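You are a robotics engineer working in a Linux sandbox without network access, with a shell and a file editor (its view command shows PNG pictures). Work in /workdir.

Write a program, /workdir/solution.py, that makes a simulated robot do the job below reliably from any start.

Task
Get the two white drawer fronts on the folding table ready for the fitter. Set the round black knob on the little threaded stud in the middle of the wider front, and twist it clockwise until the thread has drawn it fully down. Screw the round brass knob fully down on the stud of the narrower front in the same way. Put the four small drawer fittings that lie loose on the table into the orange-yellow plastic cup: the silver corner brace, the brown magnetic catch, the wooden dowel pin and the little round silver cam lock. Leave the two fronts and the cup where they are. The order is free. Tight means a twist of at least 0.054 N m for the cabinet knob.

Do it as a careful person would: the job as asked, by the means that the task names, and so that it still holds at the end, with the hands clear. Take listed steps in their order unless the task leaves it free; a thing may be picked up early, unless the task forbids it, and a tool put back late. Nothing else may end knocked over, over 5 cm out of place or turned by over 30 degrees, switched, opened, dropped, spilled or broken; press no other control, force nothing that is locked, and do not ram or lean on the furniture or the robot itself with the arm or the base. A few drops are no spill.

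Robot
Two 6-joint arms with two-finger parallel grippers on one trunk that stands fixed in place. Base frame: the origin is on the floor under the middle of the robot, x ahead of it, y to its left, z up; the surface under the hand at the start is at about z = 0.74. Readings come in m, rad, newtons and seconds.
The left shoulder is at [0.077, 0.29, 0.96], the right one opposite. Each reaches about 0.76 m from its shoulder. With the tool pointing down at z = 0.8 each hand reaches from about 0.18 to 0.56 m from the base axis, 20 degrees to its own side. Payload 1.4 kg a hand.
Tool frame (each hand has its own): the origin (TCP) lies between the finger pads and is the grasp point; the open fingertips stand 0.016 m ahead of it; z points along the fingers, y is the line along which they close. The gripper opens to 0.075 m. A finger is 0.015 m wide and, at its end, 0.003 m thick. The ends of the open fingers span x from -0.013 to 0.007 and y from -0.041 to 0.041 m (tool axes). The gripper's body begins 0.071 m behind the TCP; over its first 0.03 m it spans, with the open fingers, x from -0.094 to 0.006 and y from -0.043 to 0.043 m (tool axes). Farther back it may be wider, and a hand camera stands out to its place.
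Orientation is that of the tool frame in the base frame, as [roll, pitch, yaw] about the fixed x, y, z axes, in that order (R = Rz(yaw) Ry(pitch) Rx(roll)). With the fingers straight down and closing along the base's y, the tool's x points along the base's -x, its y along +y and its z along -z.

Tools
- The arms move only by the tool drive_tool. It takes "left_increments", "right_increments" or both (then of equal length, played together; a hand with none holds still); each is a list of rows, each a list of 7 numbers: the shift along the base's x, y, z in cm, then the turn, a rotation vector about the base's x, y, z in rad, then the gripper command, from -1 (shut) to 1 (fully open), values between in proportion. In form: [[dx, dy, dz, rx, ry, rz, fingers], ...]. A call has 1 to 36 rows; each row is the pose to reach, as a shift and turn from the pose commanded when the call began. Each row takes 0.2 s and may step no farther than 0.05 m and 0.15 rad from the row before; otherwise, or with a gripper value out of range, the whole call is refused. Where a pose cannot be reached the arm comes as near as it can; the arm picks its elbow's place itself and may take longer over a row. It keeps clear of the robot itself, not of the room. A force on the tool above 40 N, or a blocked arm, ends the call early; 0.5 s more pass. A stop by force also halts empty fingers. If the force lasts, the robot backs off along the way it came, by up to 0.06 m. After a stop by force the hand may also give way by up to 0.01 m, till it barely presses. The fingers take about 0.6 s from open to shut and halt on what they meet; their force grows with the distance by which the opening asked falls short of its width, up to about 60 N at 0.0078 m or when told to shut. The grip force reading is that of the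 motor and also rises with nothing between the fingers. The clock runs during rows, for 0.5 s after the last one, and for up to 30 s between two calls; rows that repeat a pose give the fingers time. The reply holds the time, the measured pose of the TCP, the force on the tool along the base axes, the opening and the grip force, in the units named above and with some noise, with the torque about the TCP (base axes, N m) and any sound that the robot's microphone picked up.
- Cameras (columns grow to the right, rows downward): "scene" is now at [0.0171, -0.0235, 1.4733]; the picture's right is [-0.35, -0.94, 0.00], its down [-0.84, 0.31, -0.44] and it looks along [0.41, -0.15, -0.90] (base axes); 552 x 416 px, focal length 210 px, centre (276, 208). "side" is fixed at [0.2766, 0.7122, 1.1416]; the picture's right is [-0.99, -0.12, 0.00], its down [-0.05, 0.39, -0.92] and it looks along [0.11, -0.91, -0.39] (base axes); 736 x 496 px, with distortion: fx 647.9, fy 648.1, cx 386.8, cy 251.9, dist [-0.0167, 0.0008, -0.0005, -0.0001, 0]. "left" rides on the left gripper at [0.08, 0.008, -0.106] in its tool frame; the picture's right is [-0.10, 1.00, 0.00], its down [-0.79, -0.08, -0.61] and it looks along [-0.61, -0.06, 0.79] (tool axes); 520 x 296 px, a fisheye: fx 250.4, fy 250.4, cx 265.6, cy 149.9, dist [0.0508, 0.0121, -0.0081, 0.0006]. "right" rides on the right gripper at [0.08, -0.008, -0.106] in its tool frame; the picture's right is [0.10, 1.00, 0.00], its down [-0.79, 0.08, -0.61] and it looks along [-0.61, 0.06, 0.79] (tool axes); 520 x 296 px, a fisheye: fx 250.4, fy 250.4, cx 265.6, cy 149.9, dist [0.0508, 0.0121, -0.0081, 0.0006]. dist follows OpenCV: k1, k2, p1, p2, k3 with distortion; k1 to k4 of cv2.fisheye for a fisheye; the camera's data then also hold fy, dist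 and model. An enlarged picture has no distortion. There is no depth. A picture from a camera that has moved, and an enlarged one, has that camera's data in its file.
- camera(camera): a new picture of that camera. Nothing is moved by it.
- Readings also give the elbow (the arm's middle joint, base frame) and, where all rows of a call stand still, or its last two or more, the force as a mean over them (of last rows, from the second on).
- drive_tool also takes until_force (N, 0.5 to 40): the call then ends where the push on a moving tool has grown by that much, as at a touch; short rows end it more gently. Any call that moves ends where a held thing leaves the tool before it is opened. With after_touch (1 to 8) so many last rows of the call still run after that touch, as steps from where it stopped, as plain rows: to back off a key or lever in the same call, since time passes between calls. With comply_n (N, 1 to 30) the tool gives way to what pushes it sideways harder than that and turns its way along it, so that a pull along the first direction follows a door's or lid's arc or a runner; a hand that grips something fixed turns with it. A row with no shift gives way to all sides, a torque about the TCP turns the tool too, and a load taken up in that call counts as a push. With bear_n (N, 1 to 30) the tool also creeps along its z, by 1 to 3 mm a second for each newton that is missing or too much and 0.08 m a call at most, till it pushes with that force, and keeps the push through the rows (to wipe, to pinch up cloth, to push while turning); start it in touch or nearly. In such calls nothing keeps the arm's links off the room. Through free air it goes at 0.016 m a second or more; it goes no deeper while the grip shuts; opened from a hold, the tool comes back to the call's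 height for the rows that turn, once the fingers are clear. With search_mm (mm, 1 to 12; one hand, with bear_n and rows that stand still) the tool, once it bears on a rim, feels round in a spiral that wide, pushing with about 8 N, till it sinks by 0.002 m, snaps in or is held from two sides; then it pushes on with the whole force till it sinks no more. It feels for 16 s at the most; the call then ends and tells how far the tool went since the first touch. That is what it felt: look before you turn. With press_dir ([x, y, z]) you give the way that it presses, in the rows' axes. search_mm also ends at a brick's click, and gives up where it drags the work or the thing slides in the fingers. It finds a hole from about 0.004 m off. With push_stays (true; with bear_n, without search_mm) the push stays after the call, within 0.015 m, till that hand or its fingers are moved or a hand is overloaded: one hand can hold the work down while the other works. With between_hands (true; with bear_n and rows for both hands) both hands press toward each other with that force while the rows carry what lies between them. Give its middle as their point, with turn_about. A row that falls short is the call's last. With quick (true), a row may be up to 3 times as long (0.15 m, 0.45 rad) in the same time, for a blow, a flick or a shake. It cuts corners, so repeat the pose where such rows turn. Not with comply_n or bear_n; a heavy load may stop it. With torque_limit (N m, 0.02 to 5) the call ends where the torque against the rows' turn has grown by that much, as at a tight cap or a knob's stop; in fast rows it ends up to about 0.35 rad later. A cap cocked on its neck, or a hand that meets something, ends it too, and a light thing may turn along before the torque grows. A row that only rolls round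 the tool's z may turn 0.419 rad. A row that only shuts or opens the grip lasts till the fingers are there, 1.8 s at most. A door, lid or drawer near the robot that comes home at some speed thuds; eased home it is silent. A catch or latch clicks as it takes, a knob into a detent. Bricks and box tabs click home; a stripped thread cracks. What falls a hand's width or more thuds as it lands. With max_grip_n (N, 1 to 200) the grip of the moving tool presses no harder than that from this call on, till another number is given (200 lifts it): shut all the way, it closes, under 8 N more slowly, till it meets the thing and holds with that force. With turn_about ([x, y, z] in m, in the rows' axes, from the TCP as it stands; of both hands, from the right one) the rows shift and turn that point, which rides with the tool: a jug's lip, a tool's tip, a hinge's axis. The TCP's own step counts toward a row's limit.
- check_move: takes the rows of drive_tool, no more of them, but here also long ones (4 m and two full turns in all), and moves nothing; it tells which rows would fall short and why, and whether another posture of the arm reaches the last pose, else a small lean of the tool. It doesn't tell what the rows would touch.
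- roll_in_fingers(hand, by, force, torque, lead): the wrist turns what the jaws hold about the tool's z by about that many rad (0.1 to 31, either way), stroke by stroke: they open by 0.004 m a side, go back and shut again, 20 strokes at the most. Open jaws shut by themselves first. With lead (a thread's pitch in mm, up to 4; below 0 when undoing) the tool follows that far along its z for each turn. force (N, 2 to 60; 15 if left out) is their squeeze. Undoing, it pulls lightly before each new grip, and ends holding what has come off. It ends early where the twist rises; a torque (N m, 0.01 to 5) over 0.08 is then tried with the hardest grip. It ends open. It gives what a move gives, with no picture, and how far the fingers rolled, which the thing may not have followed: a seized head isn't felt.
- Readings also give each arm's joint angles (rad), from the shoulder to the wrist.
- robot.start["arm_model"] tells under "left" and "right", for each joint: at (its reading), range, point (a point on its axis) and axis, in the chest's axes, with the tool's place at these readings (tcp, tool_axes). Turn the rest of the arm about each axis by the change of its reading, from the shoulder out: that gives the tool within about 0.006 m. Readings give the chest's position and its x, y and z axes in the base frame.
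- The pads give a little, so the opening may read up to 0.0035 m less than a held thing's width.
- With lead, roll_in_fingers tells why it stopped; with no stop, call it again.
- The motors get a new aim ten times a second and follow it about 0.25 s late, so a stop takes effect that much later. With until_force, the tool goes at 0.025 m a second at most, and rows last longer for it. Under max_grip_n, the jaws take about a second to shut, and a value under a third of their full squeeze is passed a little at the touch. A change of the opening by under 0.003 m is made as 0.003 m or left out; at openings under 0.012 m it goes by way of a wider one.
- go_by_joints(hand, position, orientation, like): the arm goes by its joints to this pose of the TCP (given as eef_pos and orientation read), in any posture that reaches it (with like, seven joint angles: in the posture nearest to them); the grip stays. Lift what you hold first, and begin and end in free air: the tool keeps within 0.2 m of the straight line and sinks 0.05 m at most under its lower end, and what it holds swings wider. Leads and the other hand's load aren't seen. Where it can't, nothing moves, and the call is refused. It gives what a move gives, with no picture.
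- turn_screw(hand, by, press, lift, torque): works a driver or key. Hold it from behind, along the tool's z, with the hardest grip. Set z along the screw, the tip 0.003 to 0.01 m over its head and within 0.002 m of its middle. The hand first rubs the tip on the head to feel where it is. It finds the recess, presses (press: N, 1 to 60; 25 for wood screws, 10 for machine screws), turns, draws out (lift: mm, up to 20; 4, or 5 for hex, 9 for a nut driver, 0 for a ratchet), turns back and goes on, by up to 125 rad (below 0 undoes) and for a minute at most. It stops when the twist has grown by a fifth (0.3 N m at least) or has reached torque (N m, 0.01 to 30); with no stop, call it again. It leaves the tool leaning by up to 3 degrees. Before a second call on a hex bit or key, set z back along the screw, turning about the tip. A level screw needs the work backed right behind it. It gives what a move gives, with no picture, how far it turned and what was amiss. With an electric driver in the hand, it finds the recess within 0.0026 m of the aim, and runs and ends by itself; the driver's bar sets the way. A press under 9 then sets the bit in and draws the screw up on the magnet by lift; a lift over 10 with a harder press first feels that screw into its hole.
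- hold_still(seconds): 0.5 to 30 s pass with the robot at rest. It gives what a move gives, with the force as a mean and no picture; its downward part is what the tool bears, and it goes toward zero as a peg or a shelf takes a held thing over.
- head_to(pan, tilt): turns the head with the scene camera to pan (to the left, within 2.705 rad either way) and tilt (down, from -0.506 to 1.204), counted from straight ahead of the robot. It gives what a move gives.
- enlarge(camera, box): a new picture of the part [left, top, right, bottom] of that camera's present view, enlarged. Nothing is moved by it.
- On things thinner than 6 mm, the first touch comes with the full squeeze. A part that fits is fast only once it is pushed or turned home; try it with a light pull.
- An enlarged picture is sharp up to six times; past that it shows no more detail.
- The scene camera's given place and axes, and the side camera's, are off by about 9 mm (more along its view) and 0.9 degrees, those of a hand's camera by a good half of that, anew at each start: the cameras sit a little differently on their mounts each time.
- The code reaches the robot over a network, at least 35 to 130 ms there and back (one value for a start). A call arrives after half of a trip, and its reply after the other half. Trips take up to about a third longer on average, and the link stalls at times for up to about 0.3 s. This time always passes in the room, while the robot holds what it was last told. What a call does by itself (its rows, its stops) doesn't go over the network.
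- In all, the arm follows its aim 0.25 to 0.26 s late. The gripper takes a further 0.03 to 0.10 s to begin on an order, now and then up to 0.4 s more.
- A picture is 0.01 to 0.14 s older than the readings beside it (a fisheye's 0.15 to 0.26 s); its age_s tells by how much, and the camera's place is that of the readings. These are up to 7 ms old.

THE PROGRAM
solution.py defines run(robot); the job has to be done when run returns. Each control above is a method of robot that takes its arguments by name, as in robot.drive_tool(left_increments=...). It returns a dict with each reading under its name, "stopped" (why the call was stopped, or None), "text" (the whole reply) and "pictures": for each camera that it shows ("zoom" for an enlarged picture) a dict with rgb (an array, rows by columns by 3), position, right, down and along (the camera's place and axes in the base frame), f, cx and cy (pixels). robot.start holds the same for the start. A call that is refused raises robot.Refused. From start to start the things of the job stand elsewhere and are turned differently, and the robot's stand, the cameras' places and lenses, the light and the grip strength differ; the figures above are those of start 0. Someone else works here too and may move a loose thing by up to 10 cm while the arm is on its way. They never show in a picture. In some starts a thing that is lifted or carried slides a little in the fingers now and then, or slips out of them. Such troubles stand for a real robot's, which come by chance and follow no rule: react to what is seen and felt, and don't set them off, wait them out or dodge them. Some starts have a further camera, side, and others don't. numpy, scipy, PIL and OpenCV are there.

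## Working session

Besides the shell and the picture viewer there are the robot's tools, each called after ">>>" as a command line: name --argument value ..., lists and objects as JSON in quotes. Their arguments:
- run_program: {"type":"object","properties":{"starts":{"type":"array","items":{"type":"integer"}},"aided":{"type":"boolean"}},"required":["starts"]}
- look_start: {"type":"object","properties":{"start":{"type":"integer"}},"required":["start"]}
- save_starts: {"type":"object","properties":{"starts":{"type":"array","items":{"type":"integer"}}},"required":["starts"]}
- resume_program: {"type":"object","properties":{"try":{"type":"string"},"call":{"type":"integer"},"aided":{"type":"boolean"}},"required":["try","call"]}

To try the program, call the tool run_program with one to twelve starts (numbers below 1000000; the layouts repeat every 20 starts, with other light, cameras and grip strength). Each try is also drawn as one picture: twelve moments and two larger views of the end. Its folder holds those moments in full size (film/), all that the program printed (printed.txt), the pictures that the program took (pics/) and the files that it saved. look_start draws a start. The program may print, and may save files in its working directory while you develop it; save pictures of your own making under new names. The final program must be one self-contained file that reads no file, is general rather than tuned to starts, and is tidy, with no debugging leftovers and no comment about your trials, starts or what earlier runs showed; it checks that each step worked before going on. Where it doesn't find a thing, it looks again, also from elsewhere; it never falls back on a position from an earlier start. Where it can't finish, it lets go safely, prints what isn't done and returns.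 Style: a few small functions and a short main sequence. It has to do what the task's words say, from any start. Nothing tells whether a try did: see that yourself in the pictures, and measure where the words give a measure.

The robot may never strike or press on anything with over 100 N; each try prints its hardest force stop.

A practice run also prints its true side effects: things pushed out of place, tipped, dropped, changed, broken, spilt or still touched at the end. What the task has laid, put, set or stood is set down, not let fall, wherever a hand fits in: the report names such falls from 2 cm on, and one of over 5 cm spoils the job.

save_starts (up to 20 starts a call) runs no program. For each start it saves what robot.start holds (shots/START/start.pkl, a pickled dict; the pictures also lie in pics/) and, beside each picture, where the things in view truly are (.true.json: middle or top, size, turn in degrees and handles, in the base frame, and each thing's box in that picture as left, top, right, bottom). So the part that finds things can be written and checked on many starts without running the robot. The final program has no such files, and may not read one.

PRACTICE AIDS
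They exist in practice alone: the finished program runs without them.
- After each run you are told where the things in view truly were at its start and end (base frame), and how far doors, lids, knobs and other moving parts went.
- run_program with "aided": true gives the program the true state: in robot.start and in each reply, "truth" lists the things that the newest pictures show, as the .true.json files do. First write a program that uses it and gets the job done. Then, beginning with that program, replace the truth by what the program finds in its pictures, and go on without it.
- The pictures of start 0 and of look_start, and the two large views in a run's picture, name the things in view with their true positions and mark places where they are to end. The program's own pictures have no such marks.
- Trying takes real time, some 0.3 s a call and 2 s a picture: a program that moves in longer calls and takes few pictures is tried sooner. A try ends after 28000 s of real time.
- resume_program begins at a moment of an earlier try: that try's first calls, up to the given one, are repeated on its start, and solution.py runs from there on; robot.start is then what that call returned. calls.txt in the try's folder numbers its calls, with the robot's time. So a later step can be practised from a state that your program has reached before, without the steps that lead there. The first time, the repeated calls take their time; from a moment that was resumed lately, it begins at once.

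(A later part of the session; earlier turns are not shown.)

```bash
cd /workdir && cat src/c_see.py src/d_plan.py
```

```text
# ---------------------------------------------------------------- finding things by their outlines

def block(xs, ys, zs):
    return np.array(list(product(xs, ys, zs))) / 1000


def lathe(*profile):
    """Points of a round body from (radius, height) pairs in mm."""
    angles = np.linspace(0, 2 * np.pi, 32, endpoint=False)
    return np.array([(r * np.cos(a), r * np.sin(a), z) for r, z in profile for a in angles]) / 1000


# The convex pieces of each thing as it stands.
SHAPES = {"catch": [block((-22, 22), (-6.5, 6.5), (0, 13))],
          "dowel": [lathe((4.7, -20), (4.7, 20))[:, ::-1] + 0.005 * UP],
          "brace": [block((-20, 20), (-8, 8), (0, 3)), block((-20, -17), (-8, 8), (0, 24))],
          "cam lock": [lathe((7.5, 0), (7.5, 12)), lathe((7.5, 0)), lathe((7.5, 12)),
                       block((-5, 5), (-0.9, 0.9), (12.1,))],
          "black knob": [lathe((8, 0), (6, 5)), lathe((5.7, 5), (5.7, 14)),
                         lathe((5.7, 14), (11.7, 16.5), (15.5, 18.8), (15.5, 25), (11.7, 27.5))],
          "cup": [lathe((38, 0), (54, 61)), lathe((54, 61))],
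          "stud": [lathe((1.9, 0), (1.9, 7.3))]}
SHAPES["brass knob"] = SHAPES["black knob"]
SHAPES.update({name: [block((-0.5, 0.5), (-0.5, 0.5), (1,)) * SIZES[name] * 1000] for name in FRONT_OF.values()})
YAW_STEPS = {"wide front": 6, "narrow front": 6, "catch": 12, "dowel": 12, "brace": 12, "cam lock": 60}
FALLEN = {"brace": (90, -90), "cam lock": (90,), **dict.fromkeys(FRONT_OF, (68, 102, 180))}    # tilts after a fall
SURE_SCORES = {"dowel": 0.78, "cam lock": 0.5, "catch": 0.62, "brace": 0.62}   # above what clutter gets
# Ranges of brightness, red over green and green over blue, as logarithms against the surroundings.
TINTS = {"catch": ((-2.0, 0.7), (0.08, 0.6), (-0.05, 0.3)), "dowel": ((-1.2, 1.3), (0.0, 0.3), (0.12, 0.6)),
         "brace": ((-1.7, 2.0), (-0.25, 0.08), (-0.35, 0.1)), "cam lock": ((-1.7, 1.5), (-0.25, 0.08), (-0.35, 0.1)),
         "black knob": ((-3.5, -0.2), (-0.3, 0.15), (-0.4, 0.15)), "brass knob": ((-2.5, 1.5), (0.0, 0.6), (0.3, 3.0)),
         "cup": ((-2.5, 1.0), (0.2, 1.2), (0.5, 3.0)), "stud": ((-2.0, 0.5), (-0.3, 0.3), (-0.3, 0.3))}
TINTS.update({name: ((0.1, 3.0), (-0.2, 0.2), (-0.25, 0.25)) for name in FRONT_OF.values()})


def frame(thing):
    """Origin and axes of a thing's shape."""
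    axes = turn(thing.yaw * UP) @ turn([thing.tilt, 0, 0])
    lowest = (np.vstack(SHAPES[thing.name]) @ axes[2]).min() if thing.tilt else 0
    return thing.place - at_height(axes[:, 2] * SIZES[thing.name][2] / 2, lowest), axes


def postures(name):
    return np.radians([0, *FALLEN.get(name, ())])


def yaw_step(thing):
    return np.radians(15 if thing.tilt % np.pi else YAW_STEPS.get(thing.name, 0))


def close_up(view, point, half, scale):
    """The view turned to face a point, with so many pixels to each side and `scale` m to a pixel."""
    near = copy.copy(view)
    sight = unit(point - view.place)
    right = unit(np.cross(view.axes[:, 1], sight))
    near.axes = np.column_stack([right, np.cross(sight, right), sight])
    near.f, near.centre = norm(point - view.place) / scale, np.array([half, half], float)
    lenses = [np.array([[v.f, 0, v.centre[0]], [0, v.f, v.centre[1]], [0, 0, 1]]) for v in (near, view)]
    warp, size = lenses[0] @ near.axes.T @ view.axes @ np.linalg.inv(lenses[1]), (2 * half + 1,) * 2
    near.rgb = cv2.warpPerspective(view.rgb, warp, size, flags=cv2.INTER_CUBIC, borderMode=cv2.BORDER_REPLICATE)
    near.free = cv2.warpPerspective(view.free, warp, size, flags=cv2.INTER_NEAREST)
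    return near


def log_colours(view, blur):
    return cv2.GaussianBlur(np.log(np.maximum(view.rgb, 0) + 10), (0, 0), blur)


def edge_field(view):
    """Cosine and sine of twice the direction across each edge; short where there is no sharp edge."""
    logs = log_colours(view, 0.8)
    slopes = cv2.Sobel(logs, cv2.CV_32F, 1, 0) + 1j * cv2.Sobel(logs, cv2.CV_32F, 0, 1)
    power = (abs(slopes) ** 2).mean(2)
    field = (slopes ** 2).mean(2) / (power + 6 * np.median(power[view.free > 0]) + 0.012) * view.free
    return np.dstack([field.real, field.imag]).astype(np.float32)


def tints(logs):
    return np.dstack([logs.mean(2), logs[..., 0] - logs[..., 1], logs[..., 1] - logs[..., 2]])


def tint_fits(near, view, name, blur):
    """Where a close-up has a thing's colour, measured against the usual colour of the whole view."""
    usual = np.median(tints(np.log(view.rgb[::16, ::16] + 10))[view.free[::16, ::16] > 0], 0)
    low, high = np.array(TINTS[name]).T + usual
    seen = tints(log_colours(near, blur))
    fits = ((seen > low) & (seen < high)).all(2) & (near.free > 0)
    return ndimage.maximum_filter(fits, int(blur * 25)) if name == "cup" else fits


def outline(view, pieces, silhouette=False):
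    """Pixels a step apart on the visible outlines of convex pieces, their outward normals and their pieces."""
    hulls = [cv2.convexHull(view.pixels(piece).astype(np.float32))[:, 0].astype(float) for piece in pieces]
    sides = [np.roll(hull, -1, 0) - hull for hull in hulls]
    outward = [unit(side[:, ::-1] * [1, -1]) for side in sides]
    rows = []
    for number, side in enumerate(sides):
        ends = np.cumsum(norm(side))
        steps = np.arange(0, ends[-1] - 1e-6)
        k = np.searchsorted(ends, steps)
        pixels = hulls[number][k] + unit(side[k]) * (steps - ends[k] + norm(side[k]))[:, None]
        shown = np.ones(len(k), bool)
        for other in set(range(0 if silhouette else number, len(pieces))) - {number}:
            shown &= (((pixels[:, None] - hulls[other]) * outward[other]).sum(2) > 0.7).any(1)
        rows.append(np.column_stack([pixels, outward[number][k], np.full(len(k), number)])[shown])
    rows = np.vstack(rows)
    return rows[:, :2], rows[:, 2:4], rows[:, 4].astype(int)


def stencil(view, thing, half, middle, stretch):
    """The edge field that a thing should give; with a stretch, edges that run on past its ends count against it."""
    origin, axes = frame(thing)
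    shape = SHAPES[thing.name]
    pieces = sorted(shape, key=lambda piece: piece.mean(0) @ axes.T @ (view.place - origin))
    layers = [(1, pieces), (1, shape[:1]), (-1, [shape[0] * [stretch, 1, 1]])]
    pattern = np.zeros((2 * half + 1, 2 * half + 1), complex)
    for sign, layer in layers[:3 if stretch > 1 else 1]:
        pixels, normals, _ = outline(view, [piece @ axes.T + origin for piece in layer])
        columns, rows = np.clip(np.rint(pixels - middle).astype(int) + half, 0, 2 * half).T
        np.add.at(pattern, (rows, columns), sign * (normals @ [1, 1j]) ** 2)
        if layer is pieces:
            length = len(pixels) * (1.1 if stretch > 1 else 1)
    return np.dstack([pattern.real, pattern.imag]).astype(np.float32) / length


def match(view, thing, reach, yaws, stretch=1.0):
    """The best (score, thing) within reach of a thing's place, over these yaws."""
    middle = thing.place + thing.size * UP * 0.6
    scale = max(norm(middle - view.place) / view.f * 0.75, norm(thing.size) / 100)
    span, half = int(reach / scale) + 1, int(norm(thing.size) * 0.62 * stretch / scale) + 3
    near, best = close_up(view, middle, half + span, scale), (0.0, thing)
    if near.free.mean() < 0.1:
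        return best
    shifts = near.on_level(np.indices((2 * span + 1,) * 2).T + half, middle[2]) - middle
    allowed = tint_fits(near, view, thing.name, 0.002 / scale)[half:-half, half:-half] & (norm(shifts) < 1.5 * reach)
    if not allowed.any():
        return best
    field = edge_field(near)
    for yaw in yaws:
        trial = replace(thing, yaw=yaw)
        pattern = stencil(near, trial, half, near.centre, stretch)
        _, score, _, at = cv2.minMaxLoc(cv2.matchTemplate(field, pattern, cv2.TM_CCORR) * allowed)
        if score > best[0]:
            best = score, replace(trial, place=thing.place + shifts[at[::-1]])
    return best


def best_view(views, place):
    return min(views, key=lambda view: abs(view.pixels(place) / view.rgb.shape[1::-1] - 0.5).max())


def refine(views, thing, reach, swing, stretch=1.0):
    """The best (score, thing) close to a thing's place and yaw."""
    for share in (1, 0.3):
        yaws = thing.yaw + share * swing * np.linspace(-1, 1, 7 if swing else 1)
        score, thing = match(best_view(views, thing.place), thing, share * reach, yaws, stretch)
    return score, thing


def candidates(views, name, spots, reach, count=1, tilt=0.0):
    """(score, thing) for the best matches around these spots, best first."""
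    things = [Thing(name, spot, 0.0, tilt) for spot in spots]
    step, (length, breadth, _) = yaw_step(things[0]), things[0].size
    yaws = np.arange(0, np.pi * (2 if name == "brace" or tilt else 1), step / 2) if step else [0]
    found = sorted((match(best_view(views, thing.place), thing, reach, yaws) for thing in things),
                   key=lambda pair: -pair[0])
    stretch = 1.6 if length > 2.4 * breadth else 1.0
    found = [refine(views, thing, reach / 6, step, stretch) for score, thing in found[:count + 2] if score > 0.2]
    return sorted(found, key=lambda pair: -pair[0])[:count]


def grid(middle, step, counts):
    offsets = product(*(np.arange(count) - (count - 1) / 2 for count in counts), [0])
    return middle + step * np.array(list(offsets))


def spot(view, thing, reach=0.025, least=0.3):
    """The thing as a hand camera sees it, near where it is expected."""
    score, seen = refine([view], thing, reach, yaw_step(thing))
    log('   spot', thing.name, round(score, 2), mm(seen.place - thing.place)[:2], dg(seen.yaw))  #dev
    if score < least:
        raise Trouble(f"the {thing.name} is not where it was")
    return seen


def mute_fronts(view, fronts):
    """Play down the fronts' edges in a view, as their corners would pass for a fitting."""
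    pixels = np.indices(view.free.shape[::-1]).T
    for front in fronts:
        upper, lower = (front.outside(view.on_level(pixels, z)) for z in (FACE, TABLE))
        view.free[(abs(upper) < 0.003) | (abs(lower) < 0.003) & (upper > 0)] *= 0.3
    return view


def resting(view, thing, fronts):
    """The thing as it is seen: on a front's face if it shows over one, else on the table."""
    raised, low = (at_height(view.on_level(view.pixels(thing.middle), z + thing.size[2] / 2), z) for z in (FACE, TABLE))
    return replace(thing, place=raised if any(front.outside(raised) < -0.006 for front in fronts) else low)


def in_cup(view, thing, cup):
    """Whether a thing shows within the cup's outline, so that it is in the cup or hidden by it."""
    hull = cv2.convexHull(view.pixels(SHAPES["cup"][0] + cup.place).astype(np.float32))
    return cv2.pointPolygonTest(hull, view.pixels(thing.middle).tolist(), False) > 0


def blue_edges(view, pixels, normals, reach):
    """How far along their normals from these pixels the blue rises most, where that was seen and where it could be."""
    offsets = np.arange(-reach - 3, reach + 3.1, 0.5)
    lines = pixels[:, None] + offsets[:, None] * normals[:, None]
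    blue = sample(view.rgb[..., 2], lines)
    free = ndimage.minimum_filter1d(sample(view.free, lines), 9, axis=1) > 0.99
    rise = ndimage.gaussian_filter1d(np.sqrt(np.maximum(blue, 0) + 10), 2, axis=1, order=1) * free
    shifts, heights = peak_offsets(rise[:, 5:-5], offsets[5:-5])
    in_sight = free[:, len(offsets) // 2]
    return shifts, (heights > 0.04) & in_sight, in_sight


def fit_round(view, thing, axes, play):
    """Place and axes of a knob or the cup, fitted to its outline within a play (three shifts, two tilts).

    Both show less blue than what lies behind them."""
    shape = SHAPES[thing.name][:1] if thing.name == "cup" else SHAPES[thing.name]
    pivot = thing.size * UP * 0.8
    middle, play = thing.place + axes @ pivot, np.array(play)
    near = close_up(view, middle, 110, thing.size[0] / 140)

    def posed(change):
        turned = axes @ turn([*(change * play)[3:], 0])
        return middle + axes @ (change * play)[:3] - turned @ pivot, turned

    def pieces(change):
        place, turned = posed(change)
        return [piece @ turned.T + place for piece in shape]

    def misfit(change):
        extents = np.array([(near.pixels(piece) @ normals.T).max(0) for piece in pieces(change)])
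        gaps = extents[owners, np.arange(len(owners))] - (pixels * normals).sum(1) - shifts
        return np.append(gaps[seen] / 2, change)

    change = np.zeros(5)
    for reach in (14, 8, 5, 3):
        pixels, normals, owners = outline(near, pieces(change), silhouette=True)
        shifts, seen, in_sight = blue_edges(near, pixels, normals, reach)
        fit = least_squares(misfit, change, loss="cauchy", f_scale=reach / 6, xtol=1e-4)
        change = fit.x
    share = (abs(fit.fun[:-5]) < 1).sum() / max(in_sight.sum(), 100)
    log('   round', thing.name, mm((change * play)[:3]), dg((change * play)[3:]), round(share, 2))  #dev
    if share < 0.5:
        raise Trouble(f"the {thing.name} does not look as it should")
    return posed(change)


def head_views(robot, pan):
    """The two fronts as the head camera sees them, sharp views of the table round them, and its middle."""
    def enlarged(sight, angle):
        size = np.array(whole.rgb.shape[1::-1])
        half = size * min(angle * whole.f / size[0], 0.5)
        pixel = np.clip(whole.centre + sight * whole.f, half, size - half)
        box = [int(v) for v in (*(pixel - half), *(pixel + half))]
        return View(robot.enlarge(camera="scene", box=box)["pictures"]["zoom"])

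    robot.head_to(pan=pan, tilt=1.05)
    whole = View(robot.start["pictures"]["scene"])
    view = enlarged(np.zeros(2), 0.66)
    middle = view.on_level(view.centre, TABLE)
    fronts = [candidates([view], name, grid(middle, 0.16, (3, 5)), 0.09, 4) for name in FRONT_OF.values()]
    log('fronts', [(round(s, 2), *mm(t.place).tolist(), dg(t.yaw).item()) for f in fronts for s, t in f])  #dev
    keep('wide', view, robot)  #dev
    pairs = [(first * second, wide, narrow) for (first, wide), (second, narrow) in product(*fronts)
             if min(first, second) > 0.45 and wide.distance(narrow.place) > 0.05]
    if not pairs:
        raise Trouble("the fronts are not in sight")
    twist, _, fronts = fit_fronts(view, max(pairs, key=lambda pair: pair[0])[1:], (0.007, 0.012), (0.02, 0.05), 14)
    middle = (fronts[0].place + fronts[1].place) / 2 + [0.04, 0, 0]
    sight = (view.pixels(middle) - view.centre) / view.f
    tiles = [enlarged(sight + offset, 0.3) for offset in product((-0.245, 0.245), (-0.17, 0.17))]
    for tile in tiles:
        tile.nudge(twist)
        mute_fronts(tile, fronts)
        keep('tile', tile, robot)  #dev
    return fronts, tiles, middle


# ---------------------------------------------------------------- choosing poses

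STAND = Thing("stand", TABLE * UP)         # the plate that carries the arms; they keep room for an open hand from it


@dataclass
class Grasp:
    """A pose of an arm's TCP at a thing, the thing's width between the fingers and their opening round it."""
    arm: Arm
    thing: Thing
    tcp: np.ndarray
    axes: np.ndarray
    width: float
    opening: float
    slanted: bool = False                  # the hand comes along its fingers, as from under the cup's rim

    def above(self, height):
        """Where the TCP is at this height on its way to the pose; the last bit is always straight down."""
        slope = at_height(self.axes[:, 2] / self.axes[2, 2], 0) * self.slanted
        return self.tcp + height * UP + max(height - STRAIGHT_DOWN, 0) * slope

    def adjust_to(self, seen):
        """Go along with the thing to where it is seen."""
        turning = turn((seen.yaw - self.thing.yaw) * UP * (not seen.round))
        self.tcp = seen.place + turning @ (self.tcp - self.thing.place)
        self.thing, self.axes = seen, turning @ self.axes

    def draw_in(self, view):
        """A slanting view tells distance poorly: take a thing that seems just out of reach to lie nearer."""
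        for shift in np.outer(np.arange(0, 0.02, 0.002), unit(view.place - self.thing.middle)):
            if all(self.arm.reaches(self.above(height) + shift, self.axes, spare=0.2) for height in (0, 0.03)):
                self.adjust_to(replace(self.thing, place=self.thing.place + shift))
                log('  drawn in', mm(shift))  #dev
                break

    def held(self):
        """Points of the thing (tool frame)."""
        origin, axes = frame(self.thing)
        return (np.vstack(SHAPES[self.thing.name]) @ axes.T + origin - self.tcp) @ self.axes

    def landings(self):
        """(cost, lean, tilt) for the leans of the hand in which the knob in it stands or lies at rest."""
        upright = frame(self.thing)[1][:, 2] @ self.axes
        standing = np.arctan2(-upright[0], -upright[2])
        for tilt in np.sign(standing) * postures(self.thing.name):
            lean = np.clip(standing - tilt, *LEANS)
            if abs(standing - tilt - lean) < 0.2:
                yield 1.5 * abs(tilt) + 4 * abs(standing - tilt - lean), lean, tilt


@lru_cache
def hand_points(opening):
    """Points on the fingers, the gripper's body, the wrist and, as the last twelve, the camera (tool frame)."""
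    back, share, outer, side = np.array(list(product(np.linspace(0, 0.087, 13), np.linspace(0, 1, 6),
                                                     (0, 1), (-1, 1)))).T
    width = np.interp(back, [0, 0.05, 0.07, 0.087], [0.015, 0.05, 0.072, 0.1])
    thickness = np.interp(back, [0, 0.028, 0.065], [0.003, 0.008, 0.0235])
    fingers = np.column_stack([0.007 - share * width, side * (opening / 2 + outer * thickness), 0.016 - back])
    body = list(product(np.linspace(-0.094, 0.006, 6), np.linspace(-0.045, 0.045, 7), (-0.073, -0.1)))
    wrist = list(product((-0.09, 0), (-0.04, 0.04), (-0.14, -0.18, -0.22)))
    camera = np.array(list(product((-0.016, 0.016), (-0.024, 0, 0.024), (-0.03, 0)))) @ turn([0, -0.66, 0]).T
    return np.vstack([fingers, body, wrist, camera + CAMERA])


def clearance(points, things):
    """The least distance from points of the hand to the things, or from its camera to the table."""
    return np.min([points[..., -12:, 2].min(-1) - TABLE, *(thing.distance(points).min(-1) for thing in things)], 0)


def obstacles(thing, things):
    """All but a thing itself and what it rests on."""
    studs = [Thing("stud", at_height(things[front].place, FACE)) for front in FRONT_OF.values()]
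    beneath = thing.place - 0.01 * UP
    return studs + [other for other in things.values() if other.name != thing.name and other.distance(beneath) > 0]


def underside(points):
    return at_height((points.min(0) + points.max(0)) / 2, points[:, 2].min())


def hand_room(grasp, things):
    """How near the hand comes to anything on its way down to a grasp."""
    descent = np.array([grasp.above(height) for height in (0, 0.02, 0.04, 0.06)])
    return min(clearance(descent[:, None] + hand_points(grasp.opening) @ grasp.axes.T, things).min(),
               STAND.distance(grasp.tcp + hand_points(FULL_OPENING) @ grasp.axes.T).min() - 0.004)


def sight_room(grasp, things):
    """How near anything comes to the line from the hand camera to the TCP."""
    line = grasp.tcp + np.outer(np.linspace(0.25, 1, 12), grasp.axes @ CAMERA)
    return min(thing.distance(line).min() for thing in (STAND, *things))


def crowding(room):
    """The cost of having little room."""
    return 150 * np.maximum(0.008 - room, 0) + 600 * np.maximum(0.004 - room, 0)


def cheapest(choices, things, height, spare_reach=0.0):
    """The best of these (cost, grasp) pairs: in reach from a height above, with room and with a free view."""
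    best, least = None, np.inf
    for cost, grasp in sorted(choices, key=lambda choice: choice[0]):
        if cost >= least:
            break
        arm = grasp.arm
        tcps = np.array([grasp.tcp, grasp.above(height)]) + spare_reach * unit(at_height(grasp.tcp - arm.foot, 0))
        if arm.span(tcps, grasp.axes).max() < LONGEST_SPAN + 0.005:
            room = hand_room(grasp, things)
            cost += crowding(room) + 100 * max(0.015 - sight_room(grasp, things), 0)
            if cost < least and room > -0.003 and all(arm.reaches(tcp, grasp.axes) for tcp in tcps):
                best, least = grasp, cost
    if best is None:
        raise Trouble("there is no clear way to it")
    return best


def leaning(yaw, lean, roll=0.0):
    return turn(yaw * UP) @ turn([roll, 0, 0]) @ turn([0, -lean, 0]) @ DOWN


def pinches(arm, part):
    """(cost, yaw of the hand, width between the fingers, place on the part) for the ways to pinch a fitting."""
    length, width, _ = part.size
    if part.round:
        return [(abs(swing) / 5, arm.bearing(part.place) + swing, width, (0, 0, 0)) for swing in np.linspace(-2, 2, 11)]
    aside, stations = 0, (0, -0.014, 0.014) if length > 0.03 else (0,)
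    if part.name == "brace":
        aside, width, stations = (0.006 * np.sin(part.tilt), 0.012, (0.006,)) if part.tilt else (0, width, (-0.012,))
    across = [(2 * abs(skew) + 0.7 * (station != stations[0]), part.yaw + flip + skew, width, (station, aside, 0))
              for flip, skew, station in product((0, np.pi), (0, -0.25, 0.25), stations)]
    return across + [(0.6, part.yaw + quarter, length, (0, aside, 0)) for quarter in (-np.pi / 2, np.pi / 2)]


def fitting_grasps(arm, part):
    """(cost, grasp) for the ways to take a fitting, with the fingertips on what it lies on."""
    leans = np.radians(np.arange(-30, 51, 5))
    for (cost, yaw, width, target), lean, roll in product(pinches(arm, part), leans, (0, -0.2, 0.2, -0.35, 0.35)):
        axes = leaning(yaw, lean, roll)
        ahead = 0.006 * np.sin(lean) - np.copysign(0.007, lean) * np.cos(lean)
        tcp = part.to_world(target) + turn(yaw * UP) @ [ahead, 0, 0] - axes @ TIP_CORNERS[int(lean < 0)]
        for room, slanted in product((0.026, 0.014), (False, True)):
            raised = tcp + abs(roll) * (width + room + 0.006) / 2 * UP
            yield (cost + max(lean, -2 * lean) + 2 * abs(roll) + 20 * (0.026 - room) + 0.6 * slanted,
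                   Grasp(arm, part, raised, axes, width, width + room, slanted))


def upright_grasp(arm, knob, swing, opening):
    return Grasp(arm, knob, knob.place + KNOB_GRIP * UP, arm.facing(knob.place, swing), KNOB_WIDTH, opening)


def screwing_grasps(arm, knob):
    """(cost, grasp) for the ways to take a standing knob by its head, on the tool's axis."""
    for swing, room in product(np.linspace(-1.8, 1.8, 13), (0.028, 0.014)):
        yield abs(swing) / 3 + 20 * (0.028 - room), upright_grasp(arm, knob, swing, KNOB_WIDTH + room)


def fetching_grasps(arm, knob):
    """(cost, grasp) for the ways to take a fallen or far knob by its head, so as to stand it up elsewhere."""
    origin, knob_axes = frame(knob)
    head = origin + 0.022 * knob_axes[:, 2]
    ways = product(np.arange(0, 4, 0.25), [0]) if knob.round else product((1, 3), (0, -0.3, 0.3, -0.6, 0.6))
    for (quarter, skew), lean, room in product(ways, np.linspace(*LEANS, 17)[1:], (0.026, 0.014)):
        axes = leaning(knob.yaw + quarter * np.pi / 2 + skew, lean)
        height = -(TIP_CORNERS @ axes[2]).min()
        tcp = head + axes[:, 2] * (knob.place[2] + height - head[2]) / axes[2, 2]
        grasp = Grasp(arm, knob, tcp, axes, KNOB_WIDTH, KNOB_WIDTH + room)
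        cost = 6 * abs(skew) + abs(lean) / 2 + 3 * max(lean - 0.6, 0) + 20 * (0.026 - room)
        yield cost + min(grasp.landings(), default=[np.inf])[0], grasp


def plan_grasp(arms, grasps, thing, goal, things, tried):
    """The best grasp of a thing that is to be carried to a goal; poses unlike those tried before come first."""
    choices = []
    for arm in arms:
        far = 2 * norm(thing.place - arm.foot) + 10 * max(norm((goal - arm.foot)[:2]) - 0.62, 0)
        for cost, grasp in grasps(arm, thing):
            stale = sum(max(0.5 - norm((grasp.axes - old.axes).ravel()), 0) for old in tried)
            choices.append((cost + far + stale, grasp))
    with suppress(Trouble):
        return cheapest(choices, obstacles(thing, things), HOVER, spare_reach=0.008)
    return cheapest(choices, obstacles(thing, things), HOVER, spare_reach=-0.002)


def plan_release(grasp, cup, fronts, filled):
    """The pose that brings a held fitting low into the cup, clear of its wall and beside the places filled."""
    arm, held, choices = grasp.arm, grasp.held(), []
    hand = np.vstack([held, hand_points(grasp.width + RELEASE_ROOM)])
    spots = np.vstack([grid(z * UP, 0.007, (9, 9)) for z in (0.008, 0.012, 0.017, 0.023, 0.029, 0.034)])
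    spots = spots[norm(spots[:, :2]) < 0.03]
    heap = 0.008 + 0.003 * len(filled)
    costs = 20 * abs(spots[:, 2] - heap) + 80 * np.maximum(spots[:, 2] - 0.017, 0) + 3 * norm(spots[:, :2])
    costs += sum(10 * np.maximum(0.018 - norm((spots - other)[:, :2]), 0) for other in filled)
    for swing, lean in product(np.linspace(-0.9, 0.9, 7), np.radians(np.arange(8, 61, 4))):
        axes = arm.facing(cup.place, swing, lean)
        tcps = cup.place + spots - underside(held @ axes.T)
        near = np.maximum(arm.span(tcps, axes), arm.span(tcps + CUP_ENTRY * UP, axes)) < LONGEST_SPAN
        if near.any():
            placed = tcps[near, None] + hand @ axes.T
            totals = costs[near] + 2 * crowding(np.minimum(abs(cup.distance(placed)).min(1), clearance(placed, fronts)))
            choices.append((totals.min() + (lean + abs(swing) / 2) / 3,
                            replace(grasp, tcp=tcps[near][totals.argmin()], axes=axes, slanted=False)))
    return cheapest(choices, [], CUP_ENTRY)


def plan_landing(grasp, front, screwer, things):
    """The pose that puts a fetched knob down on its front, near the screwing arm and upright if it can."""
    spots = front.to_world(np.array(list(product((-0.38, -0.25, 0.25, 0.38), (-0.2, 0.2), [1]))) * front.size)
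    choices = []
    for spot, swing, (cost, lean, tilt) in product(spots, np.linspace(-1.8, 1.8, 9), grasp.landings()):
        yaw = grasp.arm.bearing(spot) + swing
        knob, axes = Thing(grasp.thing.name, spot, yaw + np.copysign(np.pi / 2, tilt), abs(tilt)), leaning(yaw, lean)
        cost += abs(abs(swing) - 1.35 * bool(tilt)) / 3 + 20 * max(norm((spot - screwer.foot)[:2]) - 0.42, 0)
        choices.append((cost, replace(grasp, thing=knob, tcp=spot - underside(grasp.held() @ axes.T), axes=axes)))
    return cheapest(choices, obstacles(knob, things), HOVER)


def swing_range(arm, stud):
    """The widest range of swings, from high to low, that the upright hand can come down at and go through on a stud."""
    swings = np.linspace(1.8, -1.8, 19)
    above, on = ([arm.reaches(stud + height * UP, arm.facing(stud, swing), spare=1) for swing in swings]
                 for height in (HOVER, 0.04))
    ranges = [swings[[first, last]] for first, last in combinations(range(len(swings)), 2)
              if last - first >= 2 and above[first] and all(on[first:last + 1])]
    if not ranges:
        raise Trouble("the stud is out of reach")
    return max(ranges, key=np.ptp)
```

```bash
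cd /workdir && wc -l runs/050_start589/calls.txt && head -5 runs/050_start589/calls.txt && sed -n 200,330p runs/050_start589/calls.txt | cut -c1-220; ls runs/050_start589/pics | tr '\n' ' '
```

```text
732 runs/050_start589/calls.txt
1 4.2 s drive_tool
2 8.3 s drive_tool
3 9.5 s head_to
4 9.6 s enlarge
5 17.8 s enlarge
200 383.3 s drive_tool
201 384.7 s drive_tool
202 386.4 s drive_tool
203 392.8 s drive_tool
204 394.0 s head_to
205 394.1 s enlarge
206 400.9 s enlarge
207 401.1 s enlarge
208 401.2 s enlarge
209 401.4 s enlarge
210 432.8 s drive_tool
211 437.0 s drive_tool
212 438.2 s hold_still
213 438.3 s enlarge
214 440.8 s drive_tool
215 441.9 s hold_still
216 442.0 s enlarge
217 446.5 s drive_tool
218 447.6 s hold_still
219 447.7 s enlarge
220 450.8 s drive_tool
221 451.9 s hold_still
222 452.1 s enlarge
223 454.7 s drive_tool
224 455.8 s hold_still
225 455.9 s enlarge
226 459.2 s drive_tool
227 460.3 s hold_still
228 460.4 s enlarge
229 462.3 s drive_tool
230 463.4 s hold_still
231 463.6 s enlarge
232 483.9 s drive_tool
233 485.3 s drive_tool
234 489.1 s drive_tool
235 490.3 s hold_still
236 490.4 s enlarge
237 492.9 s drive_tool
238 494.0 s hold_still
239 494.1 s enlarge
240 498.6 s drive_tool
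241 499.7 s hold_still
242 499.8 s enlarge
243 502.9 s drive_tool
244 504.0 s hold_still
245 504.1 s enlarge
246 506.6 s drive_tool
247 507.7 s hold_still
248 507.8 s enlarge
249 511.1 s drive_tool
250 512.2 s hold_still
251 512.3 s enlarge
252 516.6 s drive_tool
253 517.7 s hold_still
254 517.9 s enlarge
255 520.5 s drive_tool
256 521.7 s drive_tool
257 524.5 s drive_tool
258 525.8 s head_to
259 525.9 s enlarge
260 532.9 s enlarge
261 533.0 s enlarge
262 533.2 s enlarge
263 533.3 s enlarge
264 564.5 s drive_tool
265 568.8 s drive_tool
266 569.9 s hold_still
267 570.0 s enlarge
268 573.9 s drive_tool
269 575.0 s hold_still
270 575.1 s enlarge
271 579.6 s drive_tool
272 580.7 s hold_still
273 580.8 s enlarge
274 583.9 s drive_tool
275 585.0 s hold_still
276 585.1 s enlarge
277 587.6 s drive_tool
278 588.7 s hold_still
279 588.8 s enlarge
280 592.1 s drive_tool
281 593.2 s hold_still
282 593.4 s enlarge
283 595.2 s drive_tool
284 596.4 s hold_still
285 596.5 s enlarge
286 616.7 s drive_tool
287 618.0 s drive_tool
288 621.8 s drive_tool
289 622.9 s hold_still
290 623.1 s enlarge
291 627.0 s drive_tool
292 628.1 s hold_still
293 628.2 s enlarge
294 632.7 s drive_tool
295 633.9 s hold_still
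296 634.0 s enlarge
297 637.1 s drive_tool
298 638.2 s hold_still
299 638.3 s enlarge
300 640.8 s drive_tool
301 641.9 s hold_still
302 642.0 s enlarge
303 645.3 s drive_tool
304 646.4 s hold_still
305 646.5 s enlarge
306 648.5 s drive_tool
307 651.1 s drive_tool
308 652.2 s hold_still
309 652.4 s enlarge
310 654.3 s drive_tool
311 655.4 s hold_still
312 655.5 s enlarge
313 657.0 s drive_tool
314 659.3 s drive_tool
315 661.5 s drive_tool
316 663.8 s drive_tool
317 664.9 s hold_still
318 665.0 s enlarge
319 666.4 s drive_tool
320 668.6 s drive_tool
321 670.9 s drive_tool
322 673.1 s drive_tool
323 675.4 s drive_tool
324 677.8 s drive_tool
325 679.9 s drive_tool
326 683.7 s drive_tool
327 684.8 s hold_still
328 685.0 s enlarge
329 686.6 s drive_tool
330 688.9 s drive_tool
000_left.json 000_left.png 000_right.json 000_right.png 000_scene.json 000_scene.png 000_side.json 000_side.png 005_zoom.json 005_zoom.png 006_zoom.json 006_zoom.png 008_zoom.json 008_zoom.png 009_zoom.json 009_zoom.png 010_zoom.json 010_zoom.png 016_zoom.json 016_zoom.png 019_zoom.json 019_zoom.png 023_zoom.json 023_zoom.png 027_zoom.json 027_zoom.png 031_zoom.json 031_zoom.png 034_zoom.json 034_zoom.png 038_zoom.json 038_zoom.png 043_zoom.json 043_zoom.png 046_zoom.json 046_zoom.png 061_zoom.json 061_zoom.png 087_zoom.json 087_zoom.png 091_zoom.json 091_zoom.png 105_zoom.json 105_zoom.png 130_zoom.json 130_zoom.png 133_zoom.json 133_zoom.png 136_zoom.json 136_zoom.png 140_zoom.json 140_zoom.png 143_zoom.json 143_zoom.png 146_zoom.json 146_zoom.png 150_zoom.json 150_zoom.png 154_zoom.json 154_zoom.png 157_zoom.json 157_zoom.png 169_zoom.json 169_zoom.png 194_zoom.json 194_zoom.png 197_zoom.json 197_zoom.png 208_zoom.json 208_zoom.png 239_zoom.json 239_zoom.png 240_zoom.json 240_zoom.png 241_zoom.json 241_zoom.png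 242_zoom.json 242_zoom.png 243_zoom.json 243_zoom.png 248_zoom.json 248_zoom.png 251_zoom.json 251_zoom.png 254_zoom.json 254_zoom.png 257_zoom.json 257_zoom.png 261_zoom.json 261_zoom.png 264_zoom.json 264_zoom.png 267_zoom.json 267_zoom.png 273_zoom.json 273_zoom.png 276_zoom.json 276_zoom.png 279_zoom.json 279_zoom.png 282_zoom.json 282_zoom.png 285_zoom.json 285_zoom.png 289_zoom.json 289_zoom.png 292_zoom.json 292_zoom.png 297_zoom.json 297_zoom.png 298_zoom.json 298_zoom.png 299_zoom.json 299_zoom.png 300_zoom.json 300_zoom.png 301_zoom.json 301_zoom.png 306_zoom.json 306_zoom.png 309_zoom.json 309_zoom.png 312_zoom.json 312_zoom.png 315_zoom.json 315_zoom.png 318_zoom.json 318_zoom.png 321_zoom.json 321_zoom.png 325_zoom.json 325_zoom.png 330_zoom.json 330_zoom.png 334_zoom.json 334_zoom.png 337_zoom.json 337_zoom.png 340_zoom.json 340_zoom.png 343_zoom.json 343_zoom.png 346_zoom.json 346_zoom.png 350_zoom.json 350_zoom.png 353_zoom.json 353_zoom.png 360_zoom.json 360_zoom.png 370_zoom.json 370_zoom.png 375_zoom.json 375_zoom.png 383_zoom.json 383_zoom.png 394_zoom.json 394_zoom.png 396_zoom.json 396_zoom.png 412_zoom.json 412_zoom.png 414_zoom.json 414_zoom.png 429_zoom.json 429_zoom.png 431_zoom.json 431_zoom.png 440_zoom.json 440_zoom.png 443_zoom.json 443_zoom.png 446_zoom.json 446_zoom.png 449_zoom.json 449_zoom.png 452_zoom.json 452_zoom.png 455_zoom.json 455_zoom.png 459_zoom.json 459_zoom.png 461_zoom.json 461_zoom.png 468_zoom.json 468_zoom.png 471_zoom.json 471_zoom.png 478_zoom.json 478_zoom.png 489_zoom.json 489_zoom.png 493_zoom.json 493_zoom.png 502_zoom.json 502_zoom.png 514_zoom.json 514_zoom.png 516_zoom.json 516_zoom.png 527_zoom.json 527_zoom.png 529_zoom.json 529_zoom.png 543_zoom.json 543_zoom.png 545_zoom.json 545_zoom.png 552_zoom.json 552_zoom.png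 555_zoom.json 555_zoom.png 558_zoom.json 558_zoom.png 561_zoom.json 561_zoom.png 565_zoom.json 565_zoom.png 568_zoom.json 568_zoom.png 572_zoom.json 572_zoom.png 574_zoom.json 574_zoom.png 579_zoom.json 579_zoom.png 583_zoom.json 583_zoom.png 586_zoom.json 586_zoom.png 600_zoom.json 600_zoom.png 601_zoom.json 601_zoom.png 602_zoom.json 602_zoom.png 603_zoom.json 603_zoom.png 604_zoom.json 604_zoom.png 608_zoom.json 608_zoom.png 611_zoom.json 611_zoom.png 614_zoom.json 614_zoom.png 617_zoom.json 617_zoom.png 621_zoom.json 621_zoom.png 624_zoom.json 624_zoom.png 627_zoom.json 627_zoom.png 631_zoom.json 631_zoom.png 634_zoom.json 634_zoom.png 652_zoom.json 652_zoom.png 653_zoom.json 653_zoom.png 655_zoom.json 655_zoom.png 656_zoom.json 656_zoom.png 657_zoom.json 657_zoom.png 661_zoom.json 661_zoom.png 664_zoom.json 664_zoom.png 667_zoom.json 667_zoom.png 670_zoom.json 670_zoom.png 673_zoom.json 673_zoom.png 676_zoom.json 676_zoom.png 679_zoom.json 679_zoom.png 685_zoom.json 685_zoom.png 688_zoom.json 688_zoom.png 691_zoom.json 691_zoom.png 694_zoom.json 694_zoom.png 697_zoom.json 697_zoom.png 700_zoom.json 700_zoom.png 703_zoom.json 703_zoom.png 707_zoom.json 707_zoom.png 713_zoom.json 713_zoom.png 714_zoom.json 714_zoom.png 715_zoom.json 715_zoom.png 716_zoom.json 716_zoom.png 717_zoom.json 717_zoom.png 722_zoom.json 722_zoom.png 725_zoom.json 725_zoom.png 728_zoom.json 728_zoom.png 731_zoom.json 731_zoom.png 734_zoom.json 734_zoom.png 737_zoom.json 737_zoom.png 740_zoom.json 740_zoom.png 745_zoom.json 745_zoom.png 748_zoom.json 748_zoom.png 751_zoom.json 751_zoom.png 754_zoom.json 754_zoom.png 758_zoom.json 758_zoom.png 761_zoom.json 761_zoom.png 764_zoom.json 764_zoom.png 768_zoom.json 768_zoom.png 771_zoom.json 771_zoom.png 783_zoom.json 783_zoom.png 784_zoom.json 784_zoom.png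 785_zoom.json 785_zoom.png 786_zoom.json 786_zoom.png 787_zoom.json 787_zoom.png 
```

View /workdir/runs/050_start589/film.png

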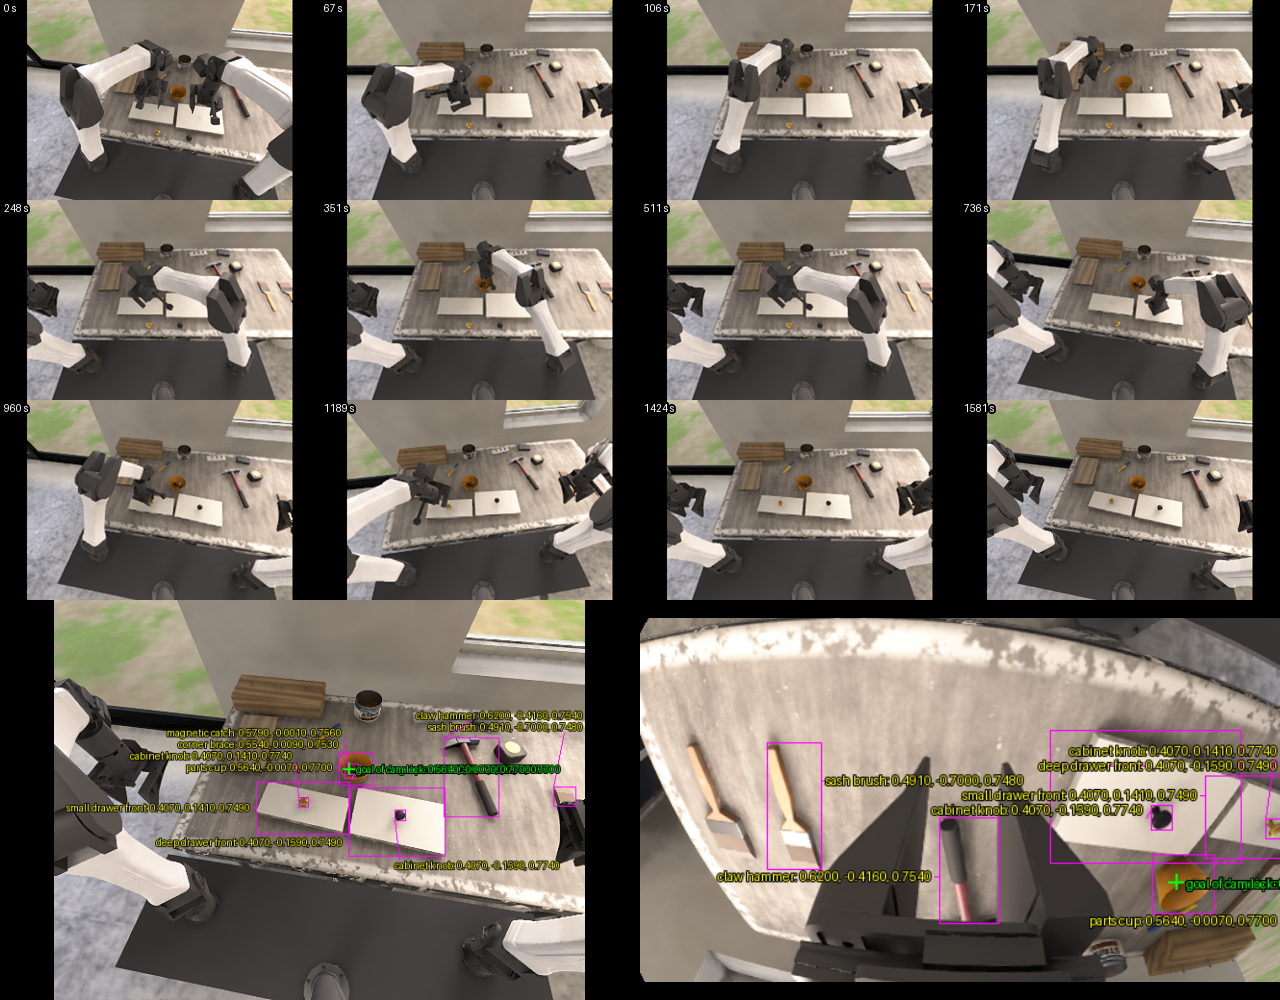

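```bash
cd /workdir && sed -n 150,204p runs/050_start589/calls.txt | tr '\n' ';'; cat mont.py | head -30; cat src/dev_resume.py; cat src/dev_log.py
```

```text
150 299.8 s drive_tool;151 301.0 s drive_tool;152 302.2 s drive_tool;153 303.4 s drive_tool;154 304.7 s drive_tool;155 305.9 s drive_tool;156 307.2 s drive_tool;157 308.4 s drive_tool;158 309.8 s drive_tool;159 311.7 s drive_tool;160 313.5 s drive_tool;161 315.5 s drive_tool;162 318.2 s drive_tool;163 319.3 s hold_still;164 319.4 s enlarge;165 321.4 s drive_tool;166 322.5 s hold_still;167 322.6 s enlarge;168 324.1 s drive_tool;169 326.4 s drive_tool;170 328.8 s drive_tool;171 330.0 s drive_tool;172 331.3 s drive_tool;173 333.7 s drive_tool;174 336.0 s drive_tool;175 343.8 s drive_tool;176 344.9 s hold_still;177 345.0 s enlarge;178 351.4 s drive_tool;179 353.1 s drive_tool;180 355.3 s drive_tool;181 357.6 s drive_tool;182 359.8 s drive_tool;183 361.1 s drive_tool;184 362.3 s drive_tool;185 363.5 s drive_tool;186 364.8 s drive_tool;187 366.1 s drive_tool;188 367.3 s drive_tool;189 368.5 s drive_tool;190 369.8 s drive_tool;191 371.0 s drive_tool;192 372.2 s drive_tool;193 373.4 s drive_tool;194 374.7 s drive_tool;195 375.9 s drive_tool;196 377.1 s drive_tool;197 378.4 s drive_tool;198 379.8 s drive_tool;199 381.8 s drive_tool;200 383.3 s drive_tool;201 384.7 s drive_tool;202 386.4 s drive_tool;203 392.8 s drive_tool;204 394.0 s head_to;import sys, cv2, numpy as np, os
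def mont(ims, cols, out, labels=None):
    h=max(i.shape[0] for i in ims); w=max(i.shape[1] for i in ims)
    rows=(len(ims)+cols-1)//cols
    M=np.zeros((rows*h,cols*w,3),np.uint8)
    for k,i in enumerate(ims):
        if i.ndim==2: i=cv2.cvtColor(i,cv2.COLOR_GRAY2BGR)
        y,x=k//cols*h,k%cols*w
        M[y:y+i.shape[0],x:x+i.shape[1]]=i
        if labels: cv2.putText(M,str(labels[k]),(x+3,y+13),0,0.45,(0,255,255),1)
    cv2.imwrite(out,M)
if __name__=='__main__':
    cols=int(sys.argv[1]); sc=float(sys.argv[2]); fs=sys.argv[3:]
    mont([cv2.resize(cv2.imread(f),None,fx=sc,fy=sc,interpolation=cv2.INTER_AREA) for f in fs],cols,'/tmp/m.png',[os.path.basename(f)[:-4] for f in fs])


_init,_at,_run=Job.__init__,Job.at_hand,run
def _new(s,r):
    _init(s,r); s.to_do=['dowel']; s.failures['dowel']=1
Job.__init__=_new
Job.at_hand=lambda s:[n for n in _at(s) if n=='dowel']
def run(robot):
    robot.start['pictures']=robot.camera(camera='scene')['pictures']
    _run(robot)

import pickle, time
np.set_printoptions(suppress=True,linewidth=200,precision=4)
_F=open('dev.txt','w')
def log(*a): print(*a,file=_F,flush=True)
def mm(v): return (np.asarray(v)*1000).round(1)
def dg(v): return np.degrees(v).round(1)
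class Spy:
    def __init__(s,r):
        s.r=r; s.start=r.start; s.Refused=r.Refused; s.truth={}; s.n=0; s.note(r.start)
    def note(s,o):
        s.seen=o.get('truth') or []
        for t in s.seen: s.truth[t['name']]=t
    def __getattr__(s,k):
        def f(**kw):
            o=getattr(s.r,k)(**kw); s.n+=1; s.note(o)
            if o.get('stopped'): log('   #',s.n,k,'STOP',o['stopped'][:110])
            extra={a:b for a,b in o.items() if not a.startswith(('left','right','chest','head')) and a not in('stopped','text','time','truth','pictures','taken') and k!='enlarge' and not a.startswith('stopped')}
            if extra: log('   #',s.n,k,extra)
            return o
        return f
def tell(robot,near,tag=''):
    log(tag,'#',robot.n,[(t['name'][:6],t['centre'],t['yaw'],t['tilt'],t['foot_top_z'][0]) for t in robot.seen if norm(np.array(t['centre'][:2])-near[:2])<0.04])
def state(arm,tag):
    p,R=arm.pose(); log(tag,'#',arm.robot.n,'t',arm.reading['time'],'tcp',mm(p),'z',dg(R[:2,2]),'j6',arm.read('joint angles')[6],'F',arm.read('force'),'T',arm.read('wrist_torque'),'w',arm.read('width'),arm.read('gripper_force'))
DATA=[]
def keep(tag,v,robot,**more):
    if tag=='calib': return
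    DATA.append(dict(tag=tag,n=robot.n,png=cv2.imencode('.jpg',v.rgb.astype(np.uint8),[cv2.IMWRITE_JPEG_QUALITY,97,cv2.IMWRITE_JPEG_SAMPLING_FACTOR,cv2.IMWRITE_JPEG_SAMPLING_FACTOR_444])[1],free=cv2.imencode('.png',(v.free>0).astype(np.uint8))[1],f=v.f,centre=v.centre,place=v.place,axes=v.axes,truth=robot.seen,known=dict(robot.truth),meta=getattr(v,'meta',None),**more))
def dump(robot):
    pickle.dump(DATA,open('data.pkl','wb')); pickle.dump({k:v for k,v in robot.start.items() if k!='pictures'},open('start.pkl','wb'))
```

```bash
cd /workdir && cat > solution.py <<'EOF'
import numpy as np
def run(robot):
    s = robot.start
    print(s.get("text"))
    print({k: v for k, v in s.items() if k.startswith("right") or k in ("stopped", "time")})
    r = robot.hold_still(seconds=1)
    print(r["text"])
    robot.camera(camera="right"); robot.camera(camera="scene")
    robot.enlarge(camera="scene", box=[216, 110, 376, 230])
    r = robot.drive_tool(right_increments=[[0, 0, 0, 0, 0, 0, float(2 * s["right_width"] / 0.075 - 1)]] * 3)
    print(r["text"])
EOF
```

```text
(no output)
```

>>> resume_program --try "050_start589" --call 199

```text
start 589: the program ran to its end; ended at 385 s after 5 calls; force stops 0; side effects: none; picture: runs/051_start589/film.png
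truly, at the start (base frame, m): deep drawer front middle [0.41, -0.16, 0.749], turned 90.0 degrees; small drawer front middle [0.4, 0.14, 0.749], turned 90.0 degrees; corner brace middle [0.54, -0.2, 0.746], turned 0.0 degrees; parts cup middle [0.56, -0.01, 0.77], turned 0.0 degrees; magnetic catch middle [0.54, -0.13, 0.746], turned 0.0 degrees; dowel pin middle [0.53, 0.11, 0.745], turned 0.0 degrees; cam lock middle [0.53, 0.18, 0.746], turned 0.0 degrees; cabinet knob middle [0.27, -0.1, 0.754], turned 0.0 degrees; cabinet knob middle [0.27, 0.08, 0.754], turned 0.0 degrees
truly, at the end (base frame, m): deep drawer front middle [0.41, -0.16, 0.749], turned 90.0 degrees; small drawer front middle [0.4, 0.14, 0.749], turned 90.0 degrees; corner brace middle [0.554, 0.009, 0.753], turned 60.0 degrees; parts cup middle [0.564, -0.007, 0.77], turned -1.0 degrees; magnetic catch middle [0.579, -0.001, 0.756], turned 45.0 degrees; dowel pin middle [0.57, -0.018, 0.748], turned -39.0 degrees; cam lock middle [0.583, -0.027, 0.759], turned -15.0 degrees; marker middle [0.741, 0.111, 0.746], turned -35.0 degrees; cabinet knob middle [0.27, 0.08, 0.754], turned 0.0 degrees; cabinet knob middle [0.27, -0.1, 0.754], turned 0.0 degrees; open stain tin middle [0.88, -0.03, 0.777], turned -70.0 degrees; oak tread sample middle [0.65, 0.38, 0.75], turned 3.0 degrees; claw hammer middle [0.62, -0.416, 0.754], turned 12.0 degrees; heat pump remote power button middle [0.884, -0.258, 0.765], slid to -0.0 (shut 0.0, open 0.003)
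truly, parts that move: heat pump remote power button slides from 0 (shut) to 3 (open) mm: -0 at the start, -0 to -0 on the way, -0 at the end
rque: [0.0, -0.01, 0.02]
right_width: 0.0256
right_gripper_force: 0.1
right_joint angles: [0.51, 1.225, 0.0, 0.571, 1.023, 1.548, 0.314]
right_elbow: [0.2939, -0.1689, 1.0501]
right joints allow a turn about the tool's z of: [1.745, -2.443]
chest position: [-0.0001, 0.0002, 0.96]
chest axes: [[1.0, 0.0, 0.0], [0.0, 1.0, 0.0], [0.0, 0.0, 1.0]]
head pan, tilt: [0.0, 1.051]
{'stopped': None, 'time': 381.8, 'right_eef_pos': [0.5375, -0.0125, 0.8127], 'right_orientation': [3.016, 0.3, -2.96], 'right_force': [-3.8, -0.5, -1.4], 'right_wrist_torque': [0.0, -0.01, 0.02], 'right_width': 0.0256, 'right_gripper_force': 0.1, 'right_joint angles': [0.51, 1.225, 0.0, 0.571, 1.023, 1.548, 0.314], 'right_elbow': [0.2939, -0.1689, 1.0501], "right joints allow a turn about the tool's z of": [1.745, -2.443]}
time: 383.4
left_eef_pos: [0.2368, 0.4903, 0.9764]
left_orientation: [3.115, 0.054, -3.093]
left_force: [-0.1, 0.6, 0.1]
left_mean force: [0.47, 0.23, 0.06]
left_wrist_torque: [0.03, -0.03, 0.03]
left_width: 0.0238
left_gripper_force: 0.0
left_joint angles: [-0.724, 0.026, 0.0, 1.806, 1.251, 1.557, -0.675]
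left_elbow: [0.08, 0.3181, 1.2238]
right_eef_pos: [0.5376, -0.0125, 0.8129]
right_orientation: [3.016, 0.3, -2.96]
right_force: [-2.0, -1.5, -2.1]
right_mean force: [-1.52, -0.62, -1.15]
right_wrist_torque: [0.02, -0.05, 0.03]
right_width: 0.0256
right_gripper_force: 0.1
right_joint angles: [0.51, 1.223, 0.0, 0.571, 1.023, 1.548, 0.314]
right_elbow: [0.2939, -0.1689, 1.0501]
chest position: [-0.0001, 0.0002, 0.96]
chest axes: [[1.0, 0.0, 0.0], [0.0, 1.0, 0.0], [0.0, 0.0, 1.0]]
head pan, tilt: [0.0, 1.051]
time: 385.1
left_eef_pos: [0.2368, 0.4903, 0.9764]
left_orientation: [3.115, 0.054, -3.093]
left_force: [0.4, 0.8, -0.4]
left_mean force: [0.39, 0.35, -0.07]
left_wrist_torque: [0.06, -0.02, 0.02]
left_width: 0.0238
left_gripper_force: 0.1
left_joint angles: [-0.724, 0.026, 0.0, 1.806, 1.251, 1.557, -0.675]
left_elbow: [0.08, 0.3181, 1.2238]
right_eef_pos: [0.5376, -0.0126, 0.8131]
right_orientation: [3.016, 0.3, -2.96]
right_force: [1.7, 1.3, 0.1]
right_mean force: [1.55, 0.7, -0.84]
right_wrist_torque: [-0.01, -0.02, 0.03]
right_width: 0.0256
right_gripper_force: 0.1
right_joint angles: [0.51, 1.222, 0.0, 0.574, 1.021, 1.548, 0.314]
right_elbow: [0.2939, -0.1689, 1.0501]
right joints allow a turn about the tool's z of: [1.745, -2.443]
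chest position: [-0.0001, 0.0002, 0.96]
chest axes: [[1.0, 0.0, 0.0], [0.0, 1.0, 0.0], [0.0, 0.0, 1.0]]
head pan, tilt: [0.0, 1.051]
```

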